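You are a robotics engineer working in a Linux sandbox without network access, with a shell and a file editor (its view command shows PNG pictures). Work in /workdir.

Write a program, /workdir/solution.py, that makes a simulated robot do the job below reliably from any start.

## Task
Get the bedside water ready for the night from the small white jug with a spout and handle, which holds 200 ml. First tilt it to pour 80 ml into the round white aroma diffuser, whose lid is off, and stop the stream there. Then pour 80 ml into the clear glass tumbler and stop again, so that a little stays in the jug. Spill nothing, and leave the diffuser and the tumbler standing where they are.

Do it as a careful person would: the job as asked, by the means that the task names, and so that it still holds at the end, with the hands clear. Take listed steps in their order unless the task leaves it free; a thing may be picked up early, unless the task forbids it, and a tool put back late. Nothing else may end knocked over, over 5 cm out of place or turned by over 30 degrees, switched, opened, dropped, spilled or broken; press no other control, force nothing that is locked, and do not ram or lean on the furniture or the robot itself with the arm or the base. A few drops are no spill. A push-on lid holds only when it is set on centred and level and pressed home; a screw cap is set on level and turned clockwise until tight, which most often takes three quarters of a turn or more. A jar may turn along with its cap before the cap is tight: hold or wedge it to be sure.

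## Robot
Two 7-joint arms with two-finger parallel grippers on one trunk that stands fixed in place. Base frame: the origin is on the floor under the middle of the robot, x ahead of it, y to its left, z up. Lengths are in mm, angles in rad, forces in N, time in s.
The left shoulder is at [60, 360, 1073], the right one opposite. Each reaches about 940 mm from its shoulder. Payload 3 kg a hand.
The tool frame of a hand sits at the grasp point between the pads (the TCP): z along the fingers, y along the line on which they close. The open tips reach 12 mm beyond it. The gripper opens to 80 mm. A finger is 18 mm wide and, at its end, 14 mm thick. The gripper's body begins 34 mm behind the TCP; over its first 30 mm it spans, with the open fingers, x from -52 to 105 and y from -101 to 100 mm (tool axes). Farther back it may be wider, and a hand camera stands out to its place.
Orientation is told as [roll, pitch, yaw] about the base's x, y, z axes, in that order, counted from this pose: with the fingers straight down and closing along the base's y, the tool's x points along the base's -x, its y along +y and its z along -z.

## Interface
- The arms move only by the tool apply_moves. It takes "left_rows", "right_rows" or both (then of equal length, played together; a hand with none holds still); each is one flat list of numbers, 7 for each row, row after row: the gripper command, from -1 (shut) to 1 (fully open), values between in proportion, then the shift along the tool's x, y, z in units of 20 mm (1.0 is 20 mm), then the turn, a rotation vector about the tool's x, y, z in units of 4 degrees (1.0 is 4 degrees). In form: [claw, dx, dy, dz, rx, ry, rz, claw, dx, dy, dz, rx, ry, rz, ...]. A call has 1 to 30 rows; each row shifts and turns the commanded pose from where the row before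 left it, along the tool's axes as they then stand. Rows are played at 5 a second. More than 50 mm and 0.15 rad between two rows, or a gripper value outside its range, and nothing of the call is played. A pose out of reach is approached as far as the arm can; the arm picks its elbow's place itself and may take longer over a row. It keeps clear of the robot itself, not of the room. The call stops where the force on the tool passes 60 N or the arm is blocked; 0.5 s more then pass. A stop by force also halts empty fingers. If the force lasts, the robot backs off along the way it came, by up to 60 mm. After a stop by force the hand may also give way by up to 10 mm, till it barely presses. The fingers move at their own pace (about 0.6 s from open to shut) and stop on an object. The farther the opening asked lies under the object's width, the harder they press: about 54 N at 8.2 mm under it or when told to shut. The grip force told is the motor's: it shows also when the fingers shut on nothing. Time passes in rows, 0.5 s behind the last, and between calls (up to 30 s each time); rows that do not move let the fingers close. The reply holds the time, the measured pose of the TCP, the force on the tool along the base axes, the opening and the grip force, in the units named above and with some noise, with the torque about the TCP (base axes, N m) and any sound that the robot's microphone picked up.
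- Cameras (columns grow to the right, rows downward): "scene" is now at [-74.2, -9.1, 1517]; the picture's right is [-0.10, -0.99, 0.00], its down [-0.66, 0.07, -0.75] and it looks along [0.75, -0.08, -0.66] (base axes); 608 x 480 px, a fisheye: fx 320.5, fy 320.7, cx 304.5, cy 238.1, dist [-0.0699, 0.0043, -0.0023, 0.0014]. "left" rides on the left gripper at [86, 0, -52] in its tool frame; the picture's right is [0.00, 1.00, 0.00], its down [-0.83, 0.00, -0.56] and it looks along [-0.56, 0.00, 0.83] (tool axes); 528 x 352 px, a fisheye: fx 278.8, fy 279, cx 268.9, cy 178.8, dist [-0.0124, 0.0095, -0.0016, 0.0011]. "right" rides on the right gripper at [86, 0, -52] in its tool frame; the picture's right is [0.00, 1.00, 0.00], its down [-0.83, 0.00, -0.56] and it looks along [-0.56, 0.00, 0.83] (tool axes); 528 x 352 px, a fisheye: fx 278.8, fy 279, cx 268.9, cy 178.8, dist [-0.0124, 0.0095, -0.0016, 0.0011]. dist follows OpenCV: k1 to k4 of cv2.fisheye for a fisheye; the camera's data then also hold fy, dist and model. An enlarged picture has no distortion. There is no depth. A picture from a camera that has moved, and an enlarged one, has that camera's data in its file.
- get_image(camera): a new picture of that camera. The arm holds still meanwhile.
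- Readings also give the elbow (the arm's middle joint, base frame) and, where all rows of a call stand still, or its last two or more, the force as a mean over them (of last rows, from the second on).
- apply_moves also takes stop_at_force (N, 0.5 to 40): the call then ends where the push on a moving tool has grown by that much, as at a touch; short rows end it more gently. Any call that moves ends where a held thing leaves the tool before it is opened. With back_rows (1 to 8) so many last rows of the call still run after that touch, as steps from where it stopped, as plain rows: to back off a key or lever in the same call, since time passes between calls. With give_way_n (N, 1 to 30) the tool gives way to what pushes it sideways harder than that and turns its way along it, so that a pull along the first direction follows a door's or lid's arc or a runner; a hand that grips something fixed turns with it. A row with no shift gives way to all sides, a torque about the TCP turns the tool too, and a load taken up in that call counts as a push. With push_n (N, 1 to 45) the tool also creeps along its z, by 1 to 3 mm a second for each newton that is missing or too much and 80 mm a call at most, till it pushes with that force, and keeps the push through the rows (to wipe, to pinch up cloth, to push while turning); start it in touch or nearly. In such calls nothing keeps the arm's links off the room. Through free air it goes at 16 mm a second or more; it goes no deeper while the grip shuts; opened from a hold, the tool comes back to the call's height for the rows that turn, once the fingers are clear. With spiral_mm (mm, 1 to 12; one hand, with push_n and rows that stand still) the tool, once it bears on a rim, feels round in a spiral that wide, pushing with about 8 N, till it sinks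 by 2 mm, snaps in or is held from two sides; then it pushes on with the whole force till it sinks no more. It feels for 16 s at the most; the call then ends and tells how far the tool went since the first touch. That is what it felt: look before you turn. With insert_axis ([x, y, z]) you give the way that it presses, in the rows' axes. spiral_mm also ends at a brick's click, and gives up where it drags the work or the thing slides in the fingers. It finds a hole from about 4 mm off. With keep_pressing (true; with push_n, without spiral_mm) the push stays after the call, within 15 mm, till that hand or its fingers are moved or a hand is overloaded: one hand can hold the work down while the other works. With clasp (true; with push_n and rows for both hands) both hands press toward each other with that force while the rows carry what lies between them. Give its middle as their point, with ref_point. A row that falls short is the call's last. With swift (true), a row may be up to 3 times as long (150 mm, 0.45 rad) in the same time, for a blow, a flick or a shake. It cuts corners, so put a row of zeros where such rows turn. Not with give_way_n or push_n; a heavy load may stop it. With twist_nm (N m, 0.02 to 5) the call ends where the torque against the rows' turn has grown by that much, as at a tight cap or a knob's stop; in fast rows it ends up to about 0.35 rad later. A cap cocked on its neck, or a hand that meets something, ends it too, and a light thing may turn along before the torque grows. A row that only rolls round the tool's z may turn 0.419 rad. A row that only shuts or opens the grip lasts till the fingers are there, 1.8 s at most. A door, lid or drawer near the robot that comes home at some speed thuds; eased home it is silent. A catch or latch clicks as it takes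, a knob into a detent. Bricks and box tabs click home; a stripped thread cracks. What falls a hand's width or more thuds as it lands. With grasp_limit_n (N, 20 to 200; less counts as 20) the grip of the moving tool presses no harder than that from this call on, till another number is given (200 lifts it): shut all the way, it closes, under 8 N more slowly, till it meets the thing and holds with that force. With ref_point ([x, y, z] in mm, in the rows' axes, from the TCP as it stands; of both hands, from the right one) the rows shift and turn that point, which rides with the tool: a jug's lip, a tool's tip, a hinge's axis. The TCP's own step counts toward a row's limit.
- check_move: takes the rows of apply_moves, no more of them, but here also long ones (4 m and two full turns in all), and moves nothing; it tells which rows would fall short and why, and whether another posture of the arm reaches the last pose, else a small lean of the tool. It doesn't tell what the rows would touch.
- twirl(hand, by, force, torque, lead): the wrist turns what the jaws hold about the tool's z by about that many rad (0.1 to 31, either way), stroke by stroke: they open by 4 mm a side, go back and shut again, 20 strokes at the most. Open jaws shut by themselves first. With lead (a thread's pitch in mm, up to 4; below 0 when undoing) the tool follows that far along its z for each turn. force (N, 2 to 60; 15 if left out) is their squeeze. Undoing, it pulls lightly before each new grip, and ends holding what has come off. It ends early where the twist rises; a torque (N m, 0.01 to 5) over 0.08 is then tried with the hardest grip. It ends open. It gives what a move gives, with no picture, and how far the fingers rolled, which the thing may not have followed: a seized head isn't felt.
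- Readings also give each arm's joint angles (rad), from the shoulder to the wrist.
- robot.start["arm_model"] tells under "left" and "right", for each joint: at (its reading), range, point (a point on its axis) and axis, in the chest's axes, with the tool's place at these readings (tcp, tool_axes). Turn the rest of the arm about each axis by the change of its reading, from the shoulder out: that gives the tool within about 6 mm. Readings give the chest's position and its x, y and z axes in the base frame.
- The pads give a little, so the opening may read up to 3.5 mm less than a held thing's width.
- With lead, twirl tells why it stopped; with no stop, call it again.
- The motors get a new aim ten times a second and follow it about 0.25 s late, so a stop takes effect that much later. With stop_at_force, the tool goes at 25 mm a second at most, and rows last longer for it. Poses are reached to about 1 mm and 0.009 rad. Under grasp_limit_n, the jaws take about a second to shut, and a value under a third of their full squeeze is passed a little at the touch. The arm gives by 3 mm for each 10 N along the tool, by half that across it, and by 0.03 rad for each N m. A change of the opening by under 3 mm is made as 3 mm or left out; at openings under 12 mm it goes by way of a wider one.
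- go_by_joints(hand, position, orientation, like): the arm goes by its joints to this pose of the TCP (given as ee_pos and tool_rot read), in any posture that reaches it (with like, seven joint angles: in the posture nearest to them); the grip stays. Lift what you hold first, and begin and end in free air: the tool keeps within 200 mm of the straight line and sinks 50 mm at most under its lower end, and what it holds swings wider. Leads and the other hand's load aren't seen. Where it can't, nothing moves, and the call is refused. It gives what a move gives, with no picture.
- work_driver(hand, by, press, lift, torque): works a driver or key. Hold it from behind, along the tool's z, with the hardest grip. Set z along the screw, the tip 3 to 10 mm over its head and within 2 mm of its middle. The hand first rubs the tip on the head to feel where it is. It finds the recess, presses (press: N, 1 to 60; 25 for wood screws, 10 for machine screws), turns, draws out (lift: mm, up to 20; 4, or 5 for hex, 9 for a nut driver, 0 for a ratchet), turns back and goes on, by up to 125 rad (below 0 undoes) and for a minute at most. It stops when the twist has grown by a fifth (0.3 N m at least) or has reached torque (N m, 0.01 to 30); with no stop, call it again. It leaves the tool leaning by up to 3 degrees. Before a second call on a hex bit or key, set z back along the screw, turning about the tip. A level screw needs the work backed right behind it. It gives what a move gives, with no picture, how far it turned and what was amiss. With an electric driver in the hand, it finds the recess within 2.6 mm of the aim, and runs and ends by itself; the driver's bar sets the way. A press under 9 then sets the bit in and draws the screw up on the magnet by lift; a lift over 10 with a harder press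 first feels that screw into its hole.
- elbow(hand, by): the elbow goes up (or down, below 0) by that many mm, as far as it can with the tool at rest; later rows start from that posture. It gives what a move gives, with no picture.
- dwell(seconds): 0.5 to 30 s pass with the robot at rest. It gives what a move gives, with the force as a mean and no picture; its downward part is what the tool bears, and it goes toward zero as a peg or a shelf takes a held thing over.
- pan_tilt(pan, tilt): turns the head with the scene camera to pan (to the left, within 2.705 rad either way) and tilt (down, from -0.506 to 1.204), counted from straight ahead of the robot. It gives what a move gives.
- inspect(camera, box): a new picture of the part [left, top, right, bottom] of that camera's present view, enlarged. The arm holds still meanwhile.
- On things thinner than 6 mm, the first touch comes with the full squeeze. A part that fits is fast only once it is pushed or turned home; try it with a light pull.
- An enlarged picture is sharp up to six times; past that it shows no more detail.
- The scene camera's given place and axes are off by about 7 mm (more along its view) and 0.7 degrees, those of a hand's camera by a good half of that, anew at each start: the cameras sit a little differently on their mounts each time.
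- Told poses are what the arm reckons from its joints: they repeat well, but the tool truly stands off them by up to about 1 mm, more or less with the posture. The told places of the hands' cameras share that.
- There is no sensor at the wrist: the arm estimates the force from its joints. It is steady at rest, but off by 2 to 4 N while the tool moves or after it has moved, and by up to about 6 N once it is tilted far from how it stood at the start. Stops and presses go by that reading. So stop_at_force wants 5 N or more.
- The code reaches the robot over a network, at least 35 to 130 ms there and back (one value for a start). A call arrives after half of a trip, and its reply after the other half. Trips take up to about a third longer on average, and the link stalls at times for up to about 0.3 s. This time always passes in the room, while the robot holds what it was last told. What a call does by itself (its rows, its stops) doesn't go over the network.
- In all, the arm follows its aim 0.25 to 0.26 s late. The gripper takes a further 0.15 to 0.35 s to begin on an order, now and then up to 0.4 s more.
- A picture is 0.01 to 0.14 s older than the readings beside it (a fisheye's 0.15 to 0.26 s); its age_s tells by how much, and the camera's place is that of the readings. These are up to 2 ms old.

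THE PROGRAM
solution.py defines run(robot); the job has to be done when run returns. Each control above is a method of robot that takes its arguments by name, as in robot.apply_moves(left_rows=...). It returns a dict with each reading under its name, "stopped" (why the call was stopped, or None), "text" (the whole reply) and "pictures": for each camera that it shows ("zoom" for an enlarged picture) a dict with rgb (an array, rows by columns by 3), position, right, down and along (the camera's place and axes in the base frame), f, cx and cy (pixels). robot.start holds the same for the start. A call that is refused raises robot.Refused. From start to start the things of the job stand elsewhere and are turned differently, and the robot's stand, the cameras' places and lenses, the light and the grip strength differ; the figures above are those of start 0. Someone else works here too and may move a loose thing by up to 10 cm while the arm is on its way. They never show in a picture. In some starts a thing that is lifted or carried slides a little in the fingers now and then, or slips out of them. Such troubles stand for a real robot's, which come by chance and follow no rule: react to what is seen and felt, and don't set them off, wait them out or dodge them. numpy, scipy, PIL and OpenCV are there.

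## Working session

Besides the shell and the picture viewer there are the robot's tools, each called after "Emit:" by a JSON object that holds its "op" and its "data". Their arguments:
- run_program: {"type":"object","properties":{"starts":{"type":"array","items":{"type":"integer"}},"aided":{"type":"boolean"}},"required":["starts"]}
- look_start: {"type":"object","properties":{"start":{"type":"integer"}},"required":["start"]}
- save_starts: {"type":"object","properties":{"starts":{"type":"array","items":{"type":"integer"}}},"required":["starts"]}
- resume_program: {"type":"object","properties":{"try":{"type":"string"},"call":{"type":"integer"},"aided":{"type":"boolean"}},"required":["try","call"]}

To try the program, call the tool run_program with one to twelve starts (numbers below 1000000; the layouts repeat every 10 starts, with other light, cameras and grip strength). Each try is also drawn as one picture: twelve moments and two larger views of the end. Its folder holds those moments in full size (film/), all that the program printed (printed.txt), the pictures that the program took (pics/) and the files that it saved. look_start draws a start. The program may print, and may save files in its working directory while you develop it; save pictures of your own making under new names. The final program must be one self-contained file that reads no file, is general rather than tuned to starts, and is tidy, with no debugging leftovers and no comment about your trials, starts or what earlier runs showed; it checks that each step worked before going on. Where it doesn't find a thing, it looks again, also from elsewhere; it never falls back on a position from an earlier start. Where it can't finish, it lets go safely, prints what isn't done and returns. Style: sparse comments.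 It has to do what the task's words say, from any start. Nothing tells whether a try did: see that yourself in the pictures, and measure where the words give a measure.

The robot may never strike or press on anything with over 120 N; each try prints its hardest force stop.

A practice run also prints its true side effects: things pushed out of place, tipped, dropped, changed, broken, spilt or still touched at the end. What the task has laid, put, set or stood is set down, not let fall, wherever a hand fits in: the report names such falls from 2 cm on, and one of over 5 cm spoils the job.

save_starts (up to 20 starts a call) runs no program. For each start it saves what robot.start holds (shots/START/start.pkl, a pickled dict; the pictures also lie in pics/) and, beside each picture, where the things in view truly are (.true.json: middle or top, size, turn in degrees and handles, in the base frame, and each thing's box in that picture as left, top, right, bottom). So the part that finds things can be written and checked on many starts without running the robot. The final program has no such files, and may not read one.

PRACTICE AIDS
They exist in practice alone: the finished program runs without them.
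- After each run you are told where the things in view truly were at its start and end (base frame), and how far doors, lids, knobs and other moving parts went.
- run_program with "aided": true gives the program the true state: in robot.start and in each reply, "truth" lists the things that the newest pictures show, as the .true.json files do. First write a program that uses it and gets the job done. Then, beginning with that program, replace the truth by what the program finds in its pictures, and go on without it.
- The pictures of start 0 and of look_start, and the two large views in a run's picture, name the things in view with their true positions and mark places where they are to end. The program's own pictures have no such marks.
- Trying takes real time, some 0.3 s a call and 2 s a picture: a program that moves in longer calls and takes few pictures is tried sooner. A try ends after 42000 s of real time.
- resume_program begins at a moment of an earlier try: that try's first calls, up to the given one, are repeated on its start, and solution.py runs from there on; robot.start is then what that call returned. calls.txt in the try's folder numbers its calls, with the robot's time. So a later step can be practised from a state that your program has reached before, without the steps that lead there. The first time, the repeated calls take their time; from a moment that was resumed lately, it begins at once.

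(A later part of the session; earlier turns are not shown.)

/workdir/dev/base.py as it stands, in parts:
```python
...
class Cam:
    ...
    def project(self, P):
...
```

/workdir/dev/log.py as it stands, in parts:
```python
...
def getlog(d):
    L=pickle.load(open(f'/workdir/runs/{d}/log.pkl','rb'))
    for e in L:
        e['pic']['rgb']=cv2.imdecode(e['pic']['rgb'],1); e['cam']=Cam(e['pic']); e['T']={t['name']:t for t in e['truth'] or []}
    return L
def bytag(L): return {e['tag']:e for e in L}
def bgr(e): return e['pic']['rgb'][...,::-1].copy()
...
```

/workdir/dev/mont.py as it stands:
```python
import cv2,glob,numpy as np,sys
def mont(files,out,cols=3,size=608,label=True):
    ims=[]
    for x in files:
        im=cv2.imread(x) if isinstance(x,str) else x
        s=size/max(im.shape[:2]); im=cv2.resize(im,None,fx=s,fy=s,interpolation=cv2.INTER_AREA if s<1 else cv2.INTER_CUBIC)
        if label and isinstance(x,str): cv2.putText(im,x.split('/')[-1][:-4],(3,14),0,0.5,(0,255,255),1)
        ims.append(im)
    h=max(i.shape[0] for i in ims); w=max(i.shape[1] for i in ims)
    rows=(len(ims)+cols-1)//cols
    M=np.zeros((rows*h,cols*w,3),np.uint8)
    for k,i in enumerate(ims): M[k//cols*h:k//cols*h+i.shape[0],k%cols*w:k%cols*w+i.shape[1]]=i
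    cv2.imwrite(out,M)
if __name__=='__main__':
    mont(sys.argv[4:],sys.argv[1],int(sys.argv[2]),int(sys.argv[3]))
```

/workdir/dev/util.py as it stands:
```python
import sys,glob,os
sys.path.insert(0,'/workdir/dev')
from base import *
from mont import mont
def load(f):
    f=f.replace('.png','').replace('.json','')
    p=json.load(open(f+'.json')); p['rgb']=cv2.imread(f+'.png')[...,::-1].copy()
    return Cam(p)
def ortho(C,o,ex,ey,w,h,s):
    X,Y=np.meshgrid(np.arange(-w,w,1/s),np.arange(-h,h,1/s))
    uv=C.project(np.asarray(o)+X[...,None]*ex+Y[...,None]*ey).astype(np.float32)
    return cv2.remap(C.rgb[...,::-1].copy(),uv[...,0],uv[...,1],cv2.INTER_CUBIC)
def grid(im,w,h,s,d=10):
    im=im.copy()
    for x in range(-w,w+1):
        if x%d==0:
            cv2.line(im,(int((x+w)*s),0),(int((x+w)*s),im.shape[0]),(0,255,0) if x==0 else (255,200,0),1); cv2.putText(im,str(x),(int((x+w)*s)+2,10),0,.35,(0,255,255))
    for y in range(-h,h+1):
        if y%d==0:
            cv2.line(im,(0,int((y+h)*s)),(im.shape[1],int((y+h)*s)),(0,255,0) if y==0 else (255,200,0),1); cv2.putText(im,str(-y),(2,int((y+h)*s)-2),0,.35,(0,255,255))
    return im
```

View /workdir/pics/m1.png

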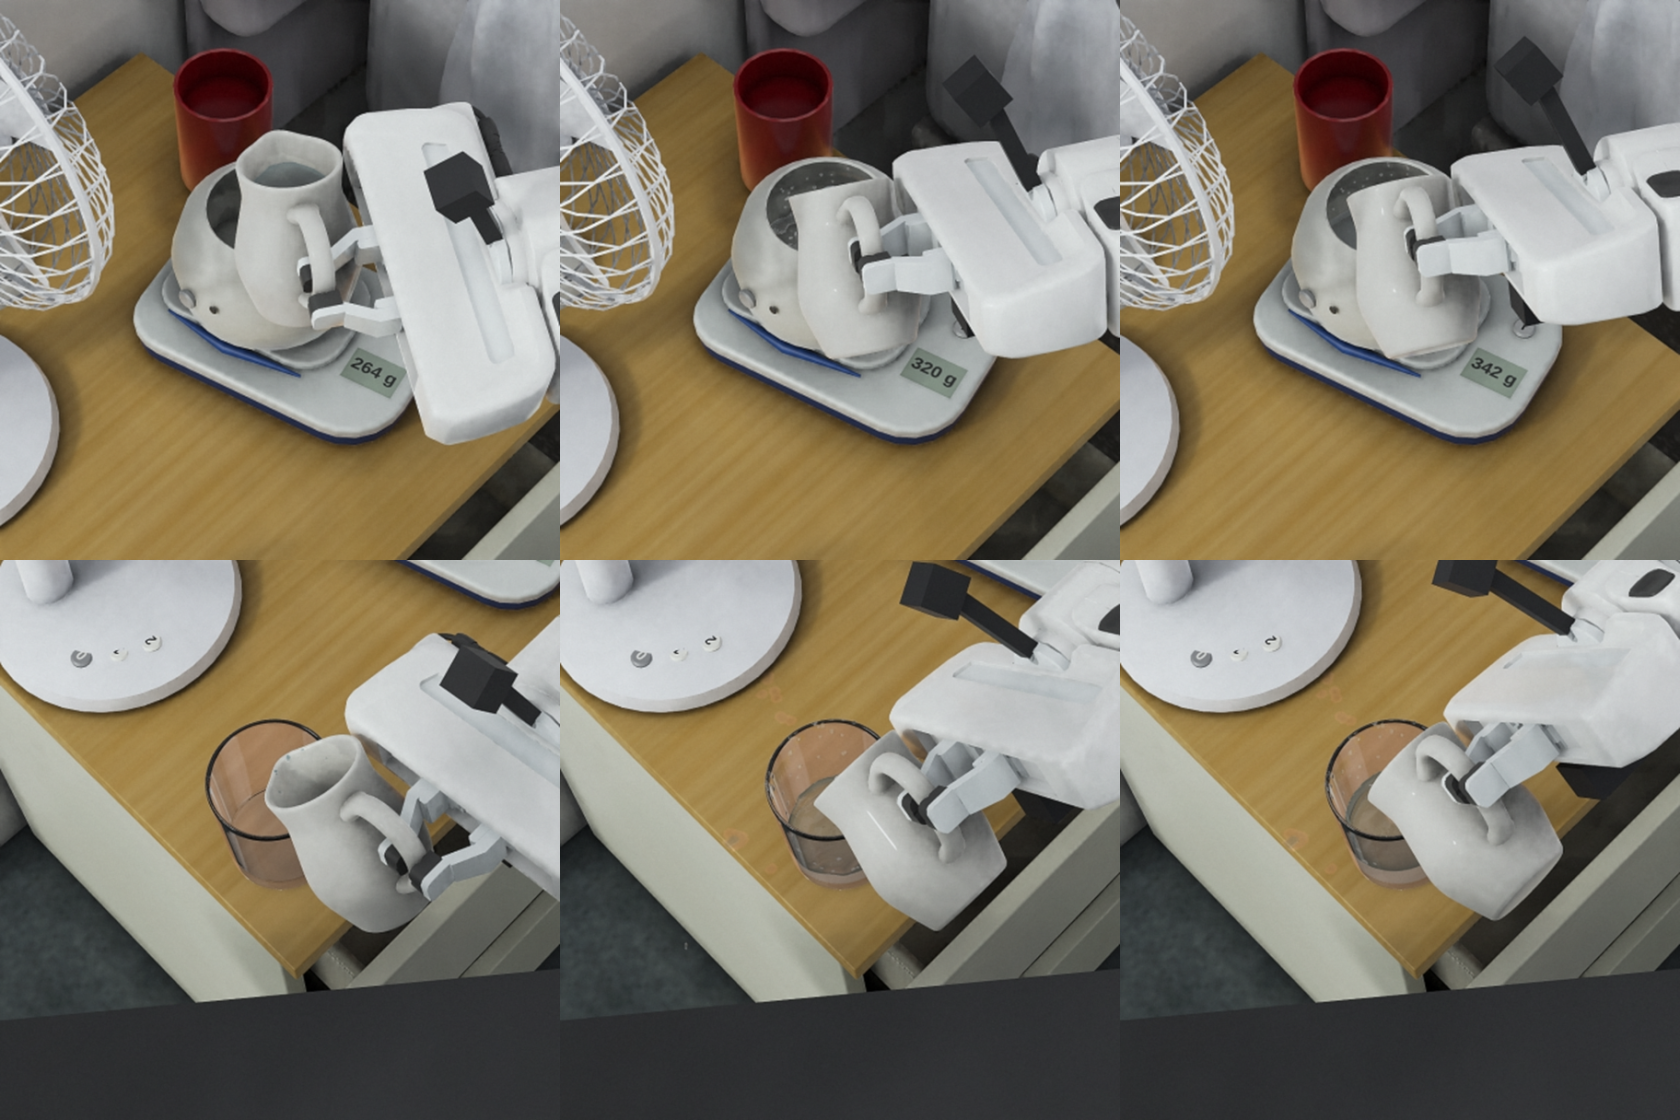

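View /workdir/pics/m2.png

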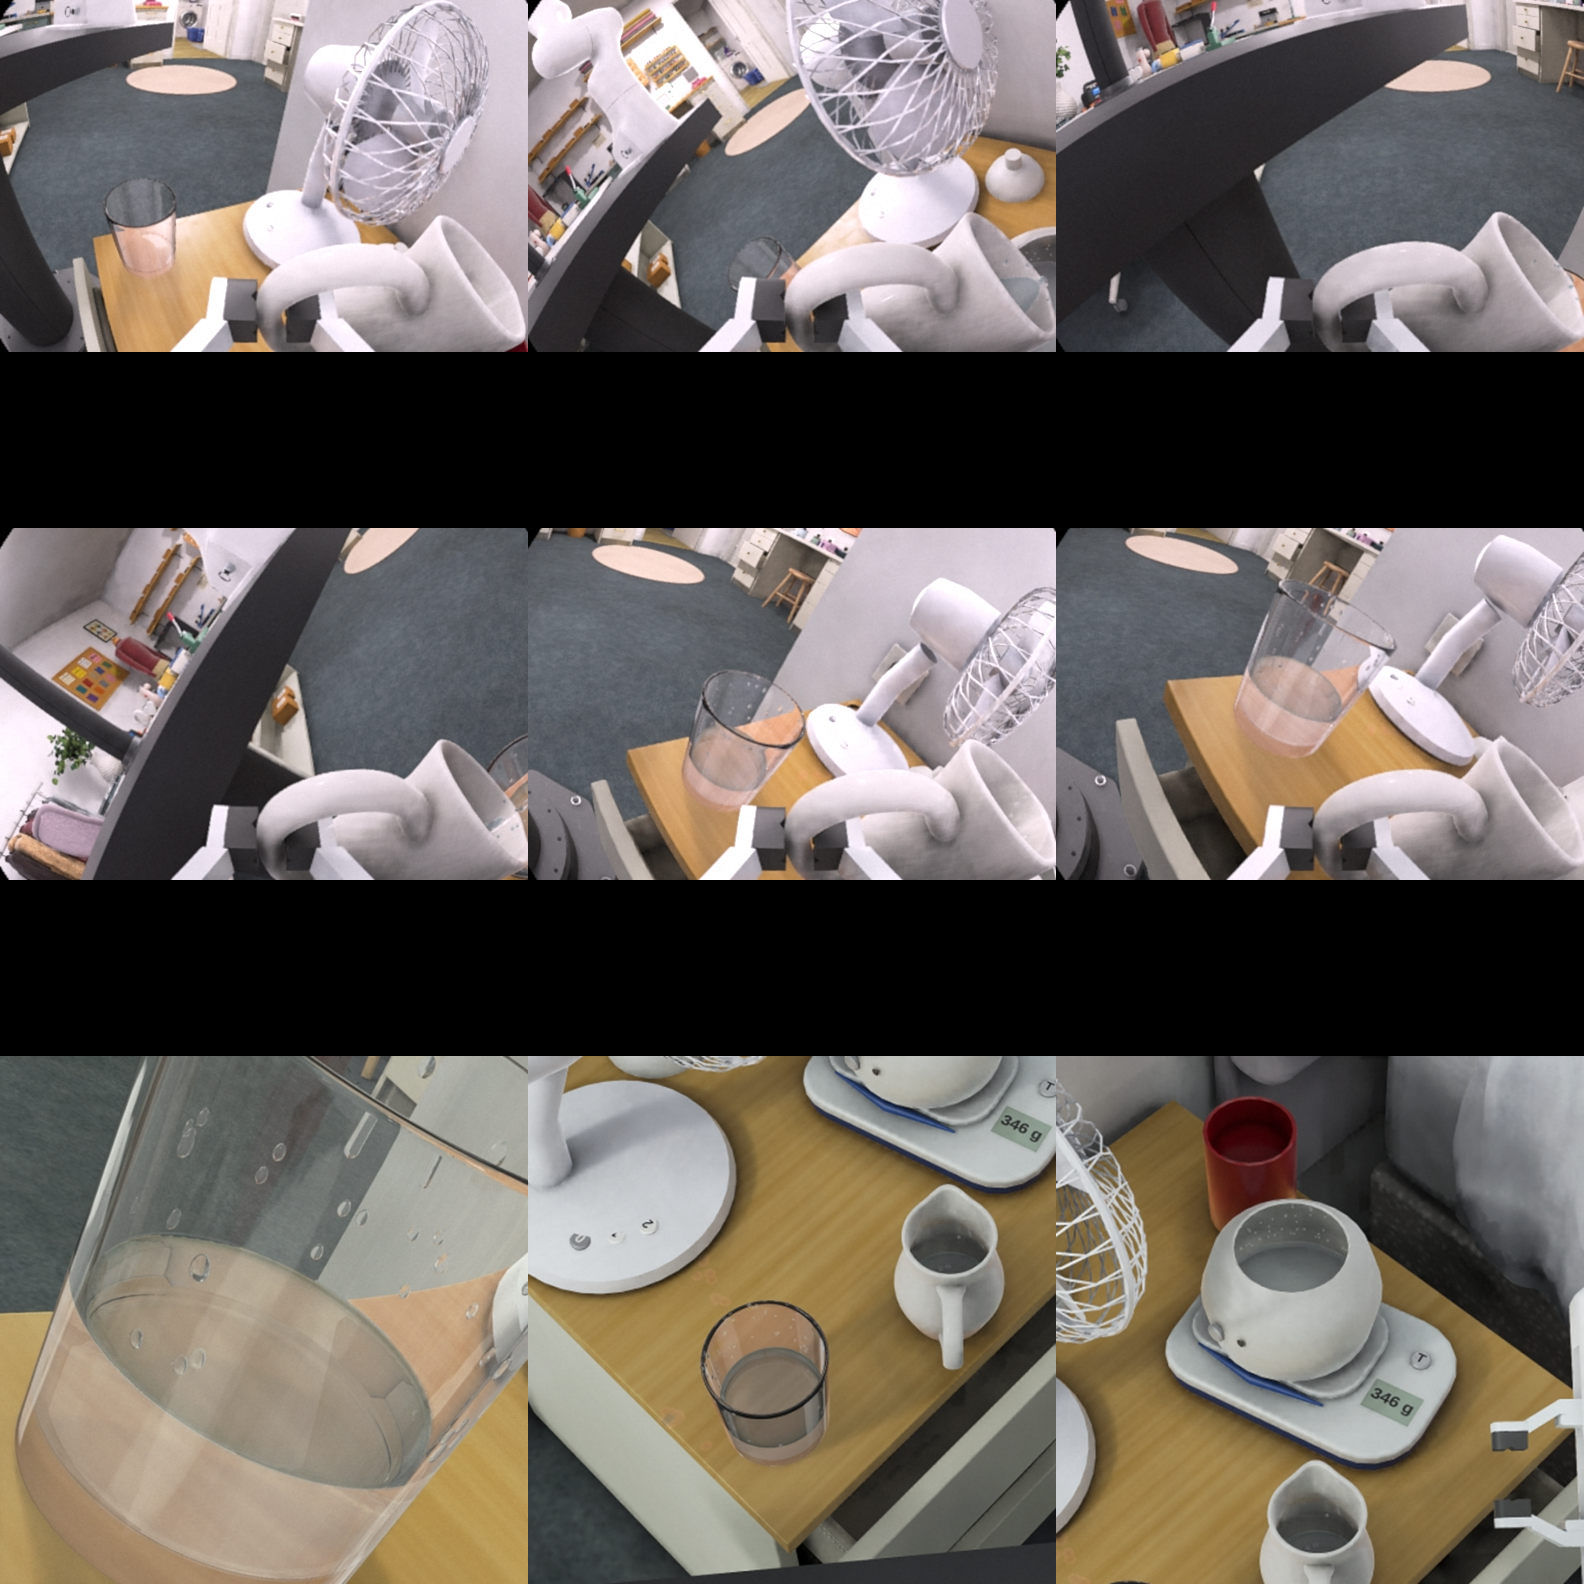

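```bash
cd /workdir/dev && cat > p1.py <<'EOF'
from log import *
ims=[]
for s,t in ((22,'A:right'),(25,'D:right'),(28,'B:right'),(22,'F:right'),(27,'G0:right'),(29,'P20:right')):
    e=bytag(getlog(f'014_start{s}'))[t]; C=e['cam']; p,R=e['right']; g=e['gap']/2
    im=cv2.resize(bgr(e),None,fx=4,fy=4,interpolation=cv2.INTER_CUBIC)
    for sg in(-1,1):
        for P in ([(9,g,-10),(9,g,12),(-9,g,12),(-9,g,-10),(9,g,-10),(9,g+9,-10),(9,g+9,12),(9,g,12),(9,g+14,12),(9,g+14,-10)],):
            uv=(C.project(p+(np.array(P)*[1,sg,1])@R.T)+.5)*4-.5
            cv2.polylines(im,[uv.round().astype(np.int32)],False,(0,255,0),1)
    ims.append(im[900:,280:1830]); print(R.T@(C.pos-p),C.f,C.c)
mont(ims,'/workdir/pics/m1.png',1,1100)
EOF
python3 p1.py
```

```text
[ 86.78   1.86 -52.34] [278.8 279. ] [268.9 178.8]
[ 86.76   1.13 -52.33] [278.8 279. ] [268.9 178.8]
[ 87.17   1.34 -51.98] [278.8 279. ] [268.9 178.8]
[ 87.1    1.33 -51.6 ] [278.8 279. ] [268.9 178.8]
[ 86.95   1.14 -52.01] [278.8 279. ] [268.9 178.8]
[ 87.54   2.16 -51.93] [278.8 279. ] [268.9 178.8]
```

View /workdir/pics/m1.png

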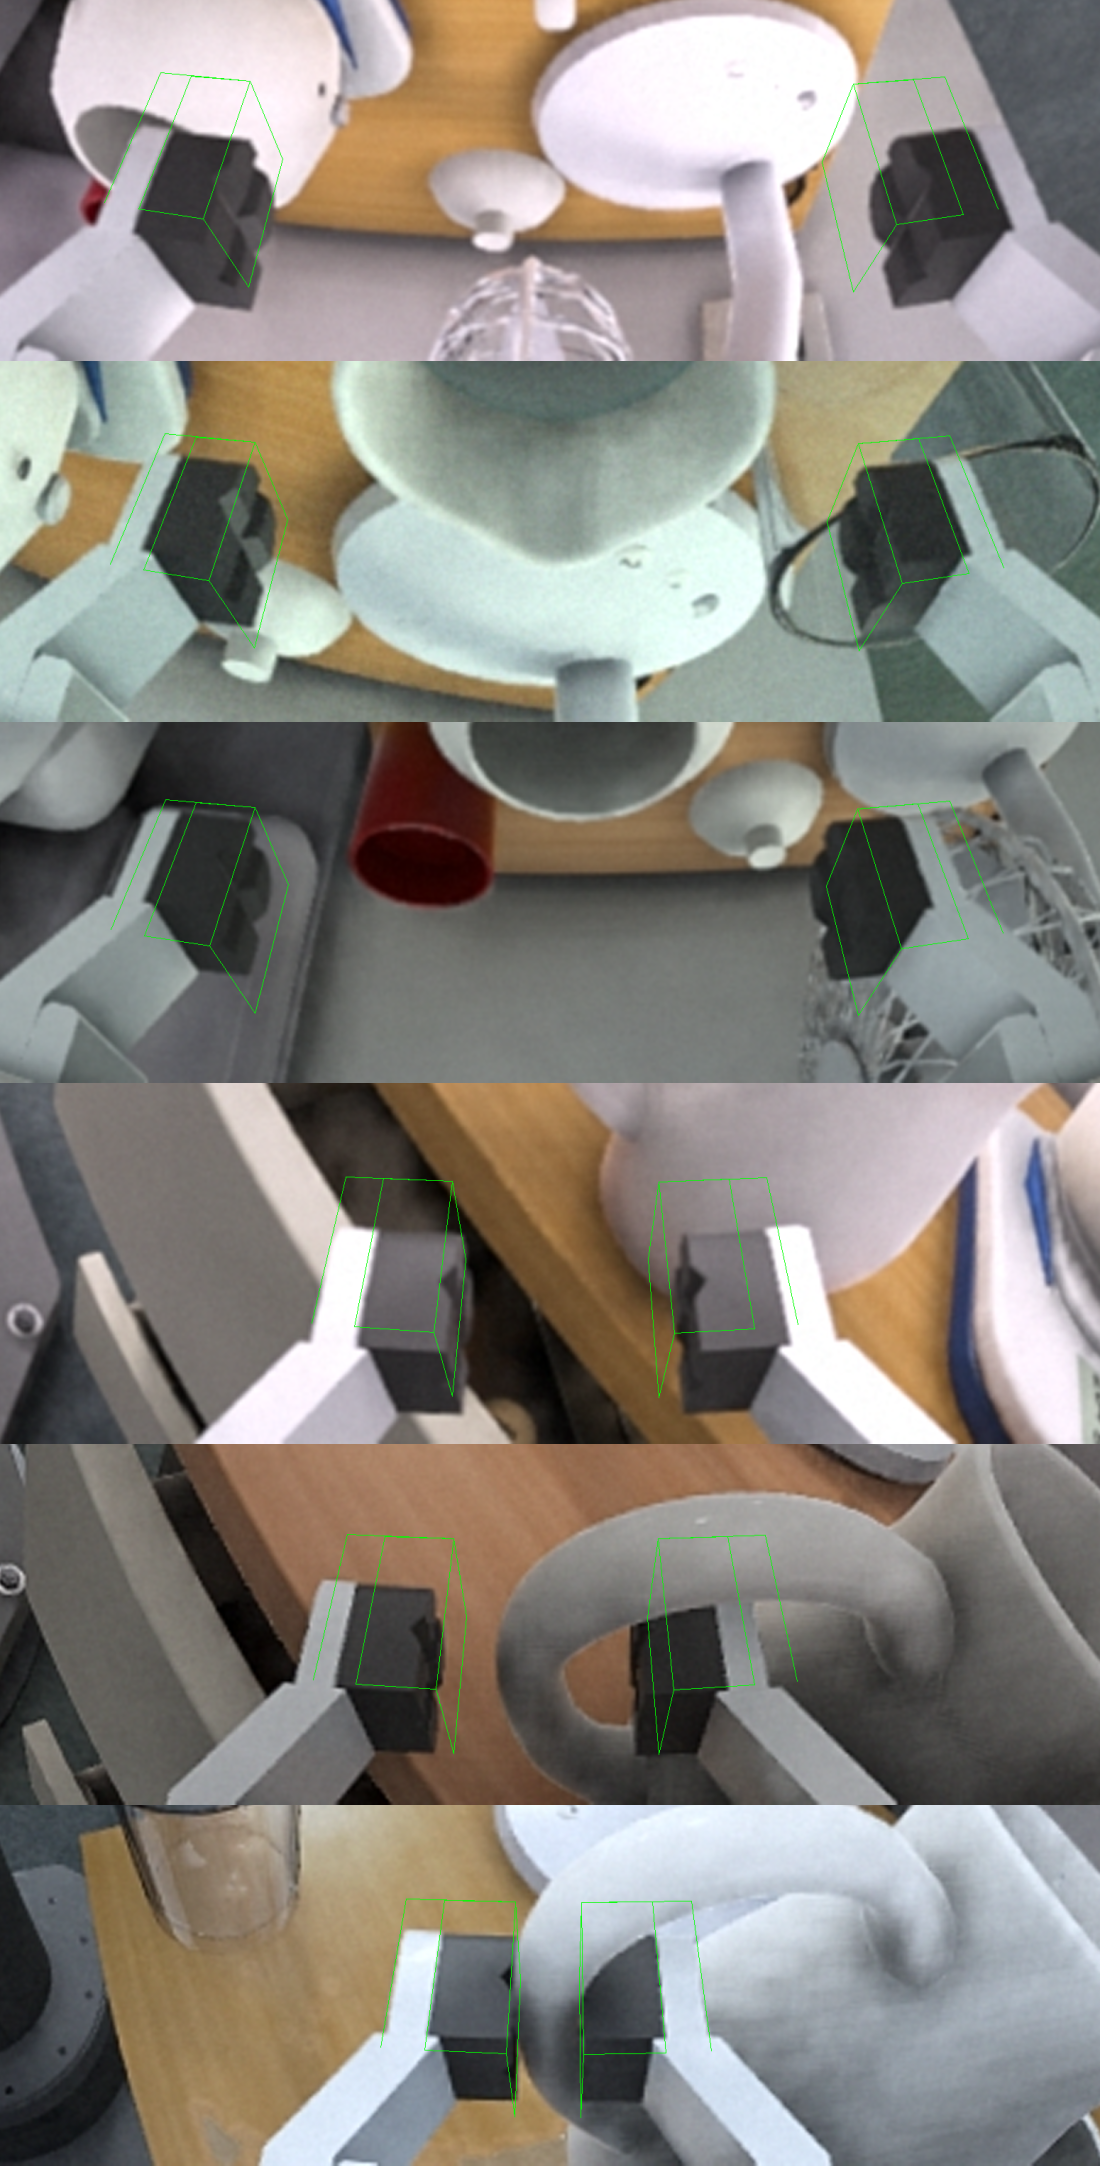

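```bash
mkdir -p /workdir/src && cd /workdir/src && cat > a_vis.py <<'EOF'
import time

import cv2
import numpy as np
from scipy.interpolate import CubicSpline
from scipy.spatial.transform import Rotation

X, Y, Z = np.eye(3)
DOWN = np.diag([-1.0, 1.0, -1.0])
rad, deg = np.radians, np.degrees


def norm(v):
    return np.linalg.norm(v, axis=-1)


def unit(v):
    return v / (norm(v)[..., None] + 1e-12)


def dot(a, b):
    return np.sum(a * b, axis=-1)


def heading(angle):
    return np.stack([np.cos(angle), np.sin(angle), np.zeros_like(angle)], -1)


def wrap(angle):
    return (angle + np.pi) % (2 * np.pi) - np.pi


def turn(vector):
    return Rotation.from_rotvec(vector).as_matrix()


def turn_of(matrix):
    return Rotation.from_matrix(matrix).as_rotvec()


class Pose:
    def __init__(self, p, R=np.eye(3)):
        self.p, self.R = np.array(p, float), np.array(R, float)

    def __call__(self, points):
        return self.p + np.asarray(points, float) @ self.R.T

    def __mul__(self, other):
        return Pose(self(other.p), self.R @ other.R)

    def __add__(self, shift):
        return Pose(self.p + shift, self.R)

    def inverse(self):
        return Pose(-self.p @ self.R, self.R.T)

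    @property
    def yaw(self):
        return np.arctan2(-self.R[0, 1], self.R[1, 1])

    @property
    def tilt(self):
        return np.arctan2(self.R[2, 0], self.R[2, 2])


def placed(p, yaw=0.0, tilt=0.0):
    return Pose(p, turn(Z * yaw) @ turn(-Y * tilt))


# ---------------------------------------------------------------- pictures

PALE, DARK, ANY, LINE = 1, -1, 0, 2     # edge kinds: pale inside, dark inside, any step, dark line


class View:
    def __init__(self, picture, offset=np.zeros(3)):
        self.pos = np.array(picture['position'], float) + offset
        u, _, vt = np.linalg.svd([picture['right'], picture['down'], picture['along']])
        self.axes = u @ vt
        self.f = np.array([picture['f'], picture.get('fy', picture['f'])], float)
        self.centre = np.array([picture['cx'], picture['cy']], float)
        self.dist = picture['dist'] if picture.get('model') == 'fisheye' else None
        self.raw = np.asarray(picture['rgb'], np.float32)
        self.raw /= np.percentile(self.raw[::6, ::6], 95)
        self.size = np.array(self.raw.shape[1::-1])
        self.blurred = {}

    def project(self, points):
        q = (points - self.pos) @ self.axes.T
        if self.dist is None:
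            return q[..., :2] / np.maximum(q[..., 2:], 1.0) * self.f + self.centre
        r = np.hypot(q[..., 0], q[..., 1]) + 1e-9
        t = np.arctan2(r, q[..., 2])
        scale = t * np.polyval([*self.dist[::-1], 1.0], t * t) / r
        return q[..., :2] * scale[..., None] * self.f + self.centre

    def shows(self, points, margin=4):
        uv = self.project(points)
        return np.all((uv > margin) & (uv < self.size - margin), -1)

    def pixel(self, point):
        """Width of a pixel at that point, in mm."""
        return float(norm(point - self.pos) / self.f[0])

    def colour(self, points, blur=0.7):
        blur = round(blur, 1)
        if blur not in self.blurred:
            self.blurred[blur] = cv2.GaussianBlur(self.raw, (0, 0), blur)
        uv = self.project(points).astype(np.float32).reshape(-1, points.shape[-2], 2)
        parts = [cv2.remap(self.blurred[blur], uv[i:i + 30000], None, cv2.INTER_LINEAR,
                           borderMode=cv2.BORDER_REPLICATE) for i in range(0, len(uv), 30000)]
        return np.concatenate(parts).reshape(points.shape)

    def contrast(self, points, normals, kinds, width):
        """How strongly the picture shows an edge of the given kind at each point."""
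        pixel = self.pixel(points.reshape(-1, 3).mean(0))
        width = max(width, pixel)
        side = normals * np.where(kinds == LINE, 1.5 + 1.5 * width, width)[:, None]
        blur = 0.7 * width / pixel
        inner, outer = self.colour(points - side, blur), self.colour(points + side, blur)
        step = inner - outer
        found = np.where(kinds * step[..., 2] >= 0, norm(step), 0)
        if np.any(kinds == LINE):
            dip = (inner + outer).mean(-1) - 2 * self.colour(points, blur).mean(-1) - 0.7 * np.abs(step.mean(-1))
            found = np.where(kinds == LINE, np.maximum(dip, 0), found)
        return found

    def agreement(self, points, normals, kinds, width):
        found = self.contrast(points, normals, kinds, width)
        return np.mean(found / (found + 0.15), -1)


# ---------------------------------------------------------------- shapes
# A shape maps an eye (in the thing's own frame) to a list of edges: points, outward normals, kind, seen.

# Jug: origin under the foot, x toward the handle.
JUG_WALL = np.array([(27.5, 0), (33, 12), (36.5, 25), (37.5, 38), (36.3, 50), (33.8, 62), (31, 72), (30, 81),
                     (30.5, 90), (31.5, 98)], float)
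JUG_RIM = np.array([30.0, 6.0, 0.35, 98.5, 0.0, 1.5])      # radius, spout's reach and spread, height, spout's rise, half wall
HANDLE = np.array([(36, 85.5), (47, 88.5), (56.5, 86.3), (65.3, 79.8), (70.5, 71), (72, 63), (69, 54), (62, 44),
                   (52, 34), (40, 28)], float)
STRAP = np.array([4.0, 6.0])
GLOBE = np.array([(52, 44), (61, 58), (64, 74), (61, 91), (52, 107), (41, 120)], float)
MOUTH = np.array([39.0, 121.0])
GLASS = np.array([(34, 0), (36.5, 45), (39, 90)], float)
GLASS_RIM = np.array([38.0, 91.0])
PAD = np.array([10.5, 8.0, 9.0, -9.0, 9.0, -9.0])


def spline(profile):
    return CubicSpline(profile[:, 1], profile[:, 0])


def ring(radius, height, kind, n=48):
    out = heading(np.arange(n) * 2 * np.pi / n)
    return radius * out + height * Z, out, kind, np.ones(n, bool)


def flanks(profile, eye, kind, n=20):
    z = np.linspace(profile[0, 1] + 2, profile[-1, 1] - 2, n)
    wall = spline(profile)
    r, slope = wall(z), wall(z, 1)
    cosine = (r + slope * (eye[2] - z)) / np.hypot(eye[0], eye[1])
    spread = np.arccos(np.clip(cosine, -1, 1))
    out = heading(np.arctan2(eye[1], eye[0]) + np.r_[spread, -spread])
    z, r, slope = (np.tile(a, 2)[:, None] for a in (z, r, slope))
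    return r * out + z * Z, unit(out - slope * Z), kind, np.tile(np.abs(cosine) < 1, 2)


def behind(profile, points, eye):
    q = points[:, None] + unit(eye - points)[:, None] * np.arange(0, 130, 4.0)[:, None]
    wall = np.interp(q[..., 2], profile[:, 1], profile[:, 0], left=0, right=0)
    return np.any(np.hypot(q[..., 0], q[..., 1]) < wall - 0.5, 1)


def seen_ring(radius, height, kind, eye, n=48):
    points, out, kind, seen = ring(radius, height, kind, n)
    normals = unit(np.cross(np.cross(Z, out), eye - points))
    return points, normals, kind, seen


def handle_line(n):
    line = CubicSpline(np.arange(len(HANDLE)), np.insert(HANDLE, 1, 0, 1))
    s = np.linspace(0.4, len(HANDLE) - 1.2, n)
    return line(s), unit(line(s, 1))


def jug_rim(angle):
    radius, reach, spread, height, rise, _ = JUG_RIM
    spout = np.exp(-(angle / spread) ** 2)[:, None]
    return -(radius + reach * spout) * heading(angle) + (height + rise * spout) * Z


def jug_body(eye, kind=PALE):
    points, normals, _, seen = flanks(JUG_WALL, eye, kind, 30)
    seen &= ~behind(JUG_WALL, points, eye) & ((points[:, 2] < 80) | (points[:, 0] > -22))
    return [(points, normals, kind, seen)]


def jug_round(eye):
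    radius, height, wall = JUG_RIM[[0, 3, 5]]
    return jug_body(eye) + [seen_ring(radius + wall, height, PALE, eye, 24), seen_ring(radius - wall, height, DARK, eye, 24)]


def jug_shape(eye, kind=PALE):
    edges = jug_body(eye, kind)
    s = np.linspace(-1, 1, 48, endpoint=False)
    angle = np.pi * s * (0.55 + 0.45 * s * s)
    rim = jug_rim(angle)
    out = unit(np.cross(jug_rim(angle + 0.01) - jug_rim(angle - 0.01), eye - rim))
    edges.append((rim + JUG_RIM[5] * out, out, kind, ~behind(JUG_WALL, rim + 4 * out, 2 * rim - eye)))
    edges.append((rim - JUG_RIM[5] * out, out, DARK, behind(JUG_WALL, rim - 3 * out - 8 * unit(eye - rim), 2 * rim - eye) & (dot(eye - rim, rim * [1, 1, 0]) > 0)))
    line, along = handle_line(28)
    across = np.cross(along, Y)
    for side in (1, -1):
        out = side * unit(np.cross(along, eye - line))
        a, b = STRAP[0] * dot(out, across), STRAP[1] * out[:, 1]
        points = line + (STRAP[0] * a[:, None] * across + STRAP[1] * b[:, None] * Y) / np.hypot(a, b)[:, None]
        free = ~behind(JUG_WALL, points + out, eye) & ~behind(JUG_WALL, points + out, 2 * points - eye)
        edges.append((points, out, kind, free))
    return [(p, n, k, seen & ~covered(p + 3 * n, eye, line, 6.2)) for p, n, k, seen in edges]


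def covered(points, eye, balls, radius):
    """Whether the line of sight through each point passes through one of the balls."""
    return np.any(norm(np.cross(unit(points - eye)[:, None], balls - eye)) < radius, 1)


def diffuser_shape(eye):
    return [flanks(GLOBE, eye, PALE, 30), seen_ring(*MOUTH, DARK, eye)]


def tumbler_shape(eye):
    return [flanks(GLASS, eye, ANY, 14), seen_ring(*GLASS_RIM, LINE, eye, 60)]


def pads_shape(gap):
    back, root, top, base, near, far = PAD
    sides = [((near, back, base), (near, back, top)), ((near, back, top), (near, 0, top)),
             ((far, 0, base), (far, root, base)), ((far, root, base), (near, root, base))]

    def shape(eye):
        edges = []
        for sign in (1, -1):
            for ends in sides:
                a, b = (np.array(ends) + Y * gap / 2) * [1, sign, 1]
                points = a + np.linspace(0.2, 0.8, 8)[:, None] * (b - a)
                edges.append((points, sign * unit(np.cross(b - a, eye - points)), DARK, np.ones(8, bool)))
        return edges
    return shape


def outline(shape, pose, view, hidden=None):
    edges = shape(pose.inverse()(view.pos))
    points = pose(np.vstack([e[0] for e in edges]))
    normals = np.vstack([e[1] for e in edges]) @ pose.R.T
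    kinds = np.concatenate([np.full(len(e[0]), e[2]) for e in edges])
    seen = np.concatenate([e[3] for e in edges]) & view.shows(points)
    if hidden is not None:
        seen &= ~hidden(points, view.pos)
    return points[seen], normals[seen], kinds[seen], seen


def nearest_edges(view, points, normals, kinds, reach):
    """Offset along each normal to the best edge within reach, and that edge's strength."""
    pixel = view.pixel(points.mean(0))
    step = max(pixel / 2, reach / 12)
    t = np.arange(-np.ceil(reach / step) - 1, np.ceil(reach / step) + 2) * step
    found = view.contrast(points + t[:, None, None] * normals, normals, kinds, max(step, 0.4)).T
    peak = (found[:, 1:-1] >= found[:, :-2]) & (found[:, 1:-1] > found[:, 2:])
    best = np.argmax(peak * found[:, 1:-1] / (1 + (t[1:-1] / reach) ** 2), 1)
    rows = np.arange(len(points))
    a, b, c = (found[rows, best + k] for k in range(3))
    return t[best + 1] + step * np.clip((a - c) / (2 * (a - 2 * b + c) - 1e-9), -0.5, 0.5), b * peak[rows, best]


def grid(span, step, a=X, b=Y):
    t = np.arange(-round(span / step), round(span / step) + 1) * step
    return (t[:, None, None] * a + t[:, None] * b).reshape(-1, 3)


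def scan(view, shape, pose, shifts, width, hidden=None):
    points, normals, kinds, _ = outline(shape, pose, view, hidden)
    if len(points) < 12:
        return np.zeros(len(shifts))
    return view.agreement(points + shifts[:, None], normals, kinds, width)


def fit(view, shape, pose, freedom, reaches=(4, 2, 1), hidden=None):
    """Moves the pose till the outline lies on the picture's edges; freedom: mm along and rad about x, y, z.
    Returns the pose and the share of the outline that found its edge."""
    start, change, freedom = pose, np.zeros(6), np.asarray(freedom, float)
    pixel = view.pixel(pose.p)
    tolerance = 0.3 + 0.5 * pixel
    for reach in reaches:
        points, normals, kinds, _ = outline(shape, pose, view, hidden)
        if len(points) < 12:
            return start, 0.0
        offset, strength = nearest_edges(view, points, normals, kinds, reach + pixel)
        J = np.hstack([normals, np.cross(points - pose.p, normals)]) * freedom
        target = offset + J @ change
        for slack in (1, 0.6, 0.4, 0.25, 0.25):
            miss = (target - J @ change) / max(reach * slack, tolerance)
            weight = strength / (strength + 0.08) / (1 + miss ** 2) ** 2 / (3 * tolerance) ** 2
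            change = np.linalg.solve((J.T * weight) @ J + np.eye(6), (J.T * weight) @ target)
        pose = Pose(start.p + (change * freedom)[:3], turn((change * freedom)[3:]) @ start.R)
    return pose, float(np.mean((np.abs(target - J @ change) < 1.5 * tolerance) & (strength > 0.03)))
EOF
cd ../dev && cat > pv.py <<'EOF'
import sys,pickle,os
sys.path.insert(0,'/workdir/src'); sys.path.insert(0,'/workdir/dev')
import a_vis as V
from a_vis import *
from mont import mont
np.set_printoptions(precision=2,suppress=True,linewidth=200)
def getlog(d,tags=None):
    L=pickle.load(open(f'/workdir/runs/{d}/log.pkl','rb')); B={}
    for e in L:
        e['T']={t['name']:t for t in e['truth'] or []}
        if tags is None or e['tag'] in tags: e['pic']['rgb']=cv2.imdecode(e['pic']['rgb'],1)
        e['tool']=Pose(*e['right']); B[e['tag']]=e
    return B
def truths(B):
    T={}
    for e in list(B.values())[::-1]: T.update(e['T'])
    tz=T['tumbler']['foot_top_z'][0]
    return tz,placed(np.r_[T['aroma diffuser']['centre'][:2],tz]),placed(np.r_[T['tumbler']['centre'][:2],tz]),rad(T['aroma diffuser']['yaw']+180)
def tjug(e,tz):
    j=e['T']['milk jug']; a=rad(j['yaw']); return placed(np.r_[j['centre'][:2],tz]-20*heading(a),a)
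def draw(view,items,size=520,hidden=None,pad=15):
    O=[outline(s,p,view,hidden) for s,p in items]
    uv=view.project(np.vstack([o[0] for o in O])); c=(uv.min(0)+uv.max(0))/2; h=(uv.max(0)-uv.min(0)).max()/2+pad; k=size/2/h
    M=np.array([[k,0,size/2-k*c[0]],[0,k,size/2-k*c[1]]])
    im=cv2.warpAffine(np.clip(view.raw[...,::-1]*215,0,255).astype(np.uint8),M,(size,size),flags=cv2.INTER_CUBIC)
    for o in O:
        P,m,kd=o[:3]
        for a,b,q in zip(view.project(P),view.project(P+2*m),kd):
            a=(M@np.r_[a,1]*16).astype(int); b=(M@np.r_[b,1]*16).astype(int)
            cv2.line(im,tuple(a),tuple(b),{1:(0,0,255),-1:(255,0,0),0:(0,200,0),2:(255,0,255)}[q],1,cv2.LINE_AA,4)
    return im
EOF
cat > p2.py <<'EOF'
from pv import *
ims=[]
for s in range(20,30):
    B=getlog(f'014_start{s}',['A:right','B:right','D:right','E:right','F:right','G0:right','A:right:zoom','front:scene:zoom','P20:right']); out=[]
    for t in ('A:right','B:right','D:right','E:right','F:right'):
        e=B[t]; v=View(e['pic']); T=e['tool']; sh=pads_shape(e['gap'])
        S=grid(8,.5,T.R[:,1],T.R@unit(np.array([.5,0,.86])))
        p=T+S[np.argmax(scan(v,sh,T,S,.8))]
        p,q=fit(v,sh,p,[5,5,5,0,0,0],(2,1,.5))
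        out.append(f'{(T.p-p.p)@T.R} {q:.2f}')
        if t=='A:right': off=(T.p-p.p)@T.R
        if s==22 and t=='A:right': ims.append(draw(v,[(sh,p)]))
    print(s,*out)
    if s==22:
        tz,D,G,ty=truths(B)
        for t in ('A:right:zoom','D:right','F:right','G0:right','front:scene:zoom'):
            e=B[t]; v=View(e['pic'],e['tool'].R@off if 'right' in t else 0); p=tjug(e,tz)
            S=grid(20,1); p=p+S[np.argmax(scan(v,jug_shape,p,S,1.5))]; p,q=fit(v,jug_shape,p,[5,5,3,0,0,.1]); ims.append(draw(v,[(jug_shape,p)]))
        for t,sh,p in (('B:right',diffuser_shape,D),('A:right',tumbler_shape,G),('F:right',tumbler_shape,G)):
            e=B[t]; v=View(e['pic'],e['tool'].R@off); p,q=fit(v,sh,p,[5,5,3,0,0,0]); ims.append(draw(v,[(sh,p)]))
mont(ims,'/workdir/pics/m1.png',3,520)
EOF
time python3 p2.py
```

```text
20 [ 0.79 -5.32 -3.57] 0.62 [-2.34 -6.79 -5.01] 0.52 [-0.72 -4.15 -5.95] 0.58 [-0.78 -2.11 -2.98] 0.38 [-1.43 -4.07 -6.33] 0.59
21 [ 6.5  -3.12  6.55] 0.61 [ 4.8  -1.6   6.68] 0.61 [ 5.58 -2.14  6.86] 0.72 [ 4.28 -1.3   7.29] 0.48 [2.14 1.09 9.14] 1.00
22 [ 3.52 -6.95  3.59] 0.59 [ 3.31 -5.97  3.89] 0.62 [4.68 2.5  3.31] 0.75 [ 2.61 -5.26  4.3 ] 0.48 [ 0.   -2.15  3.61] 0.50
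23 [-0.34 -2.55  3.68] 0.52 [-0.98 -2.87  3.47] 0.61 [-0.82 -2.67  3.71] 0.53 [-0.78 -2.88  3.53] 0.53 [ 0.71 -2.99  1.17] 0.50
24 [ 1.16  2.62 -3.36] 0.62 [ 0.75  2.45 -3.49] 0.66 [ 0.76  3.   -3.43] 0.62 [ 1.07  2.5  -3.47] 0.72 [ 0.08  3.55 -5.08] 0.50
25 [ 0.81 -0.37 -0.24] 0.83 [-0.08  0.06 -0.76] 0.56 [ 0.78 -0.04 -0.33] 0.86 [ 0.49  0.63 -0.74] 0.75 [ 1.4   0.7  -3.52] 0.50
26 [ 1.74 -1.4  -4.9 ] 0.52 [-0.69  2.37 -3.6 ] 0.39 [ 1.85 -1.44 -5.28] 0.59 [-0.4  -5.08 -1.43] 0.30 [-2.78 -4.11 -2.99] 0.41
27 [4.59 3.11 1.02] 0.62 [ 2.04  4.32 -0.57] 0.56 [2.26 4.01 0.02] 0.58 [4.36 3.16 0.91] 0.62 [0.98 2.88 1.05] 0.50
28 [-0.13  2.85 -4.65] 0.52 [-0.14  2.72 -4.68] 0.58 [-0.25  2.95 -4.54] 0.61 [ 0.62  1.21 -0.77] 0.48 [-1.08  2.92 -4.32] 0.50
29 [ 1.49  0.54 -1.67] 0.55 [ 1.26  0.68 -2.02] 0.58 [ 1.06  3.14 -1.67] 0.67 [2.03 2.44 1.35] 0.52 [ 1.04  0.7  -2.14] 0.50
real	0m2.632s
user	0m2.340s
sys	0m0.291s
```

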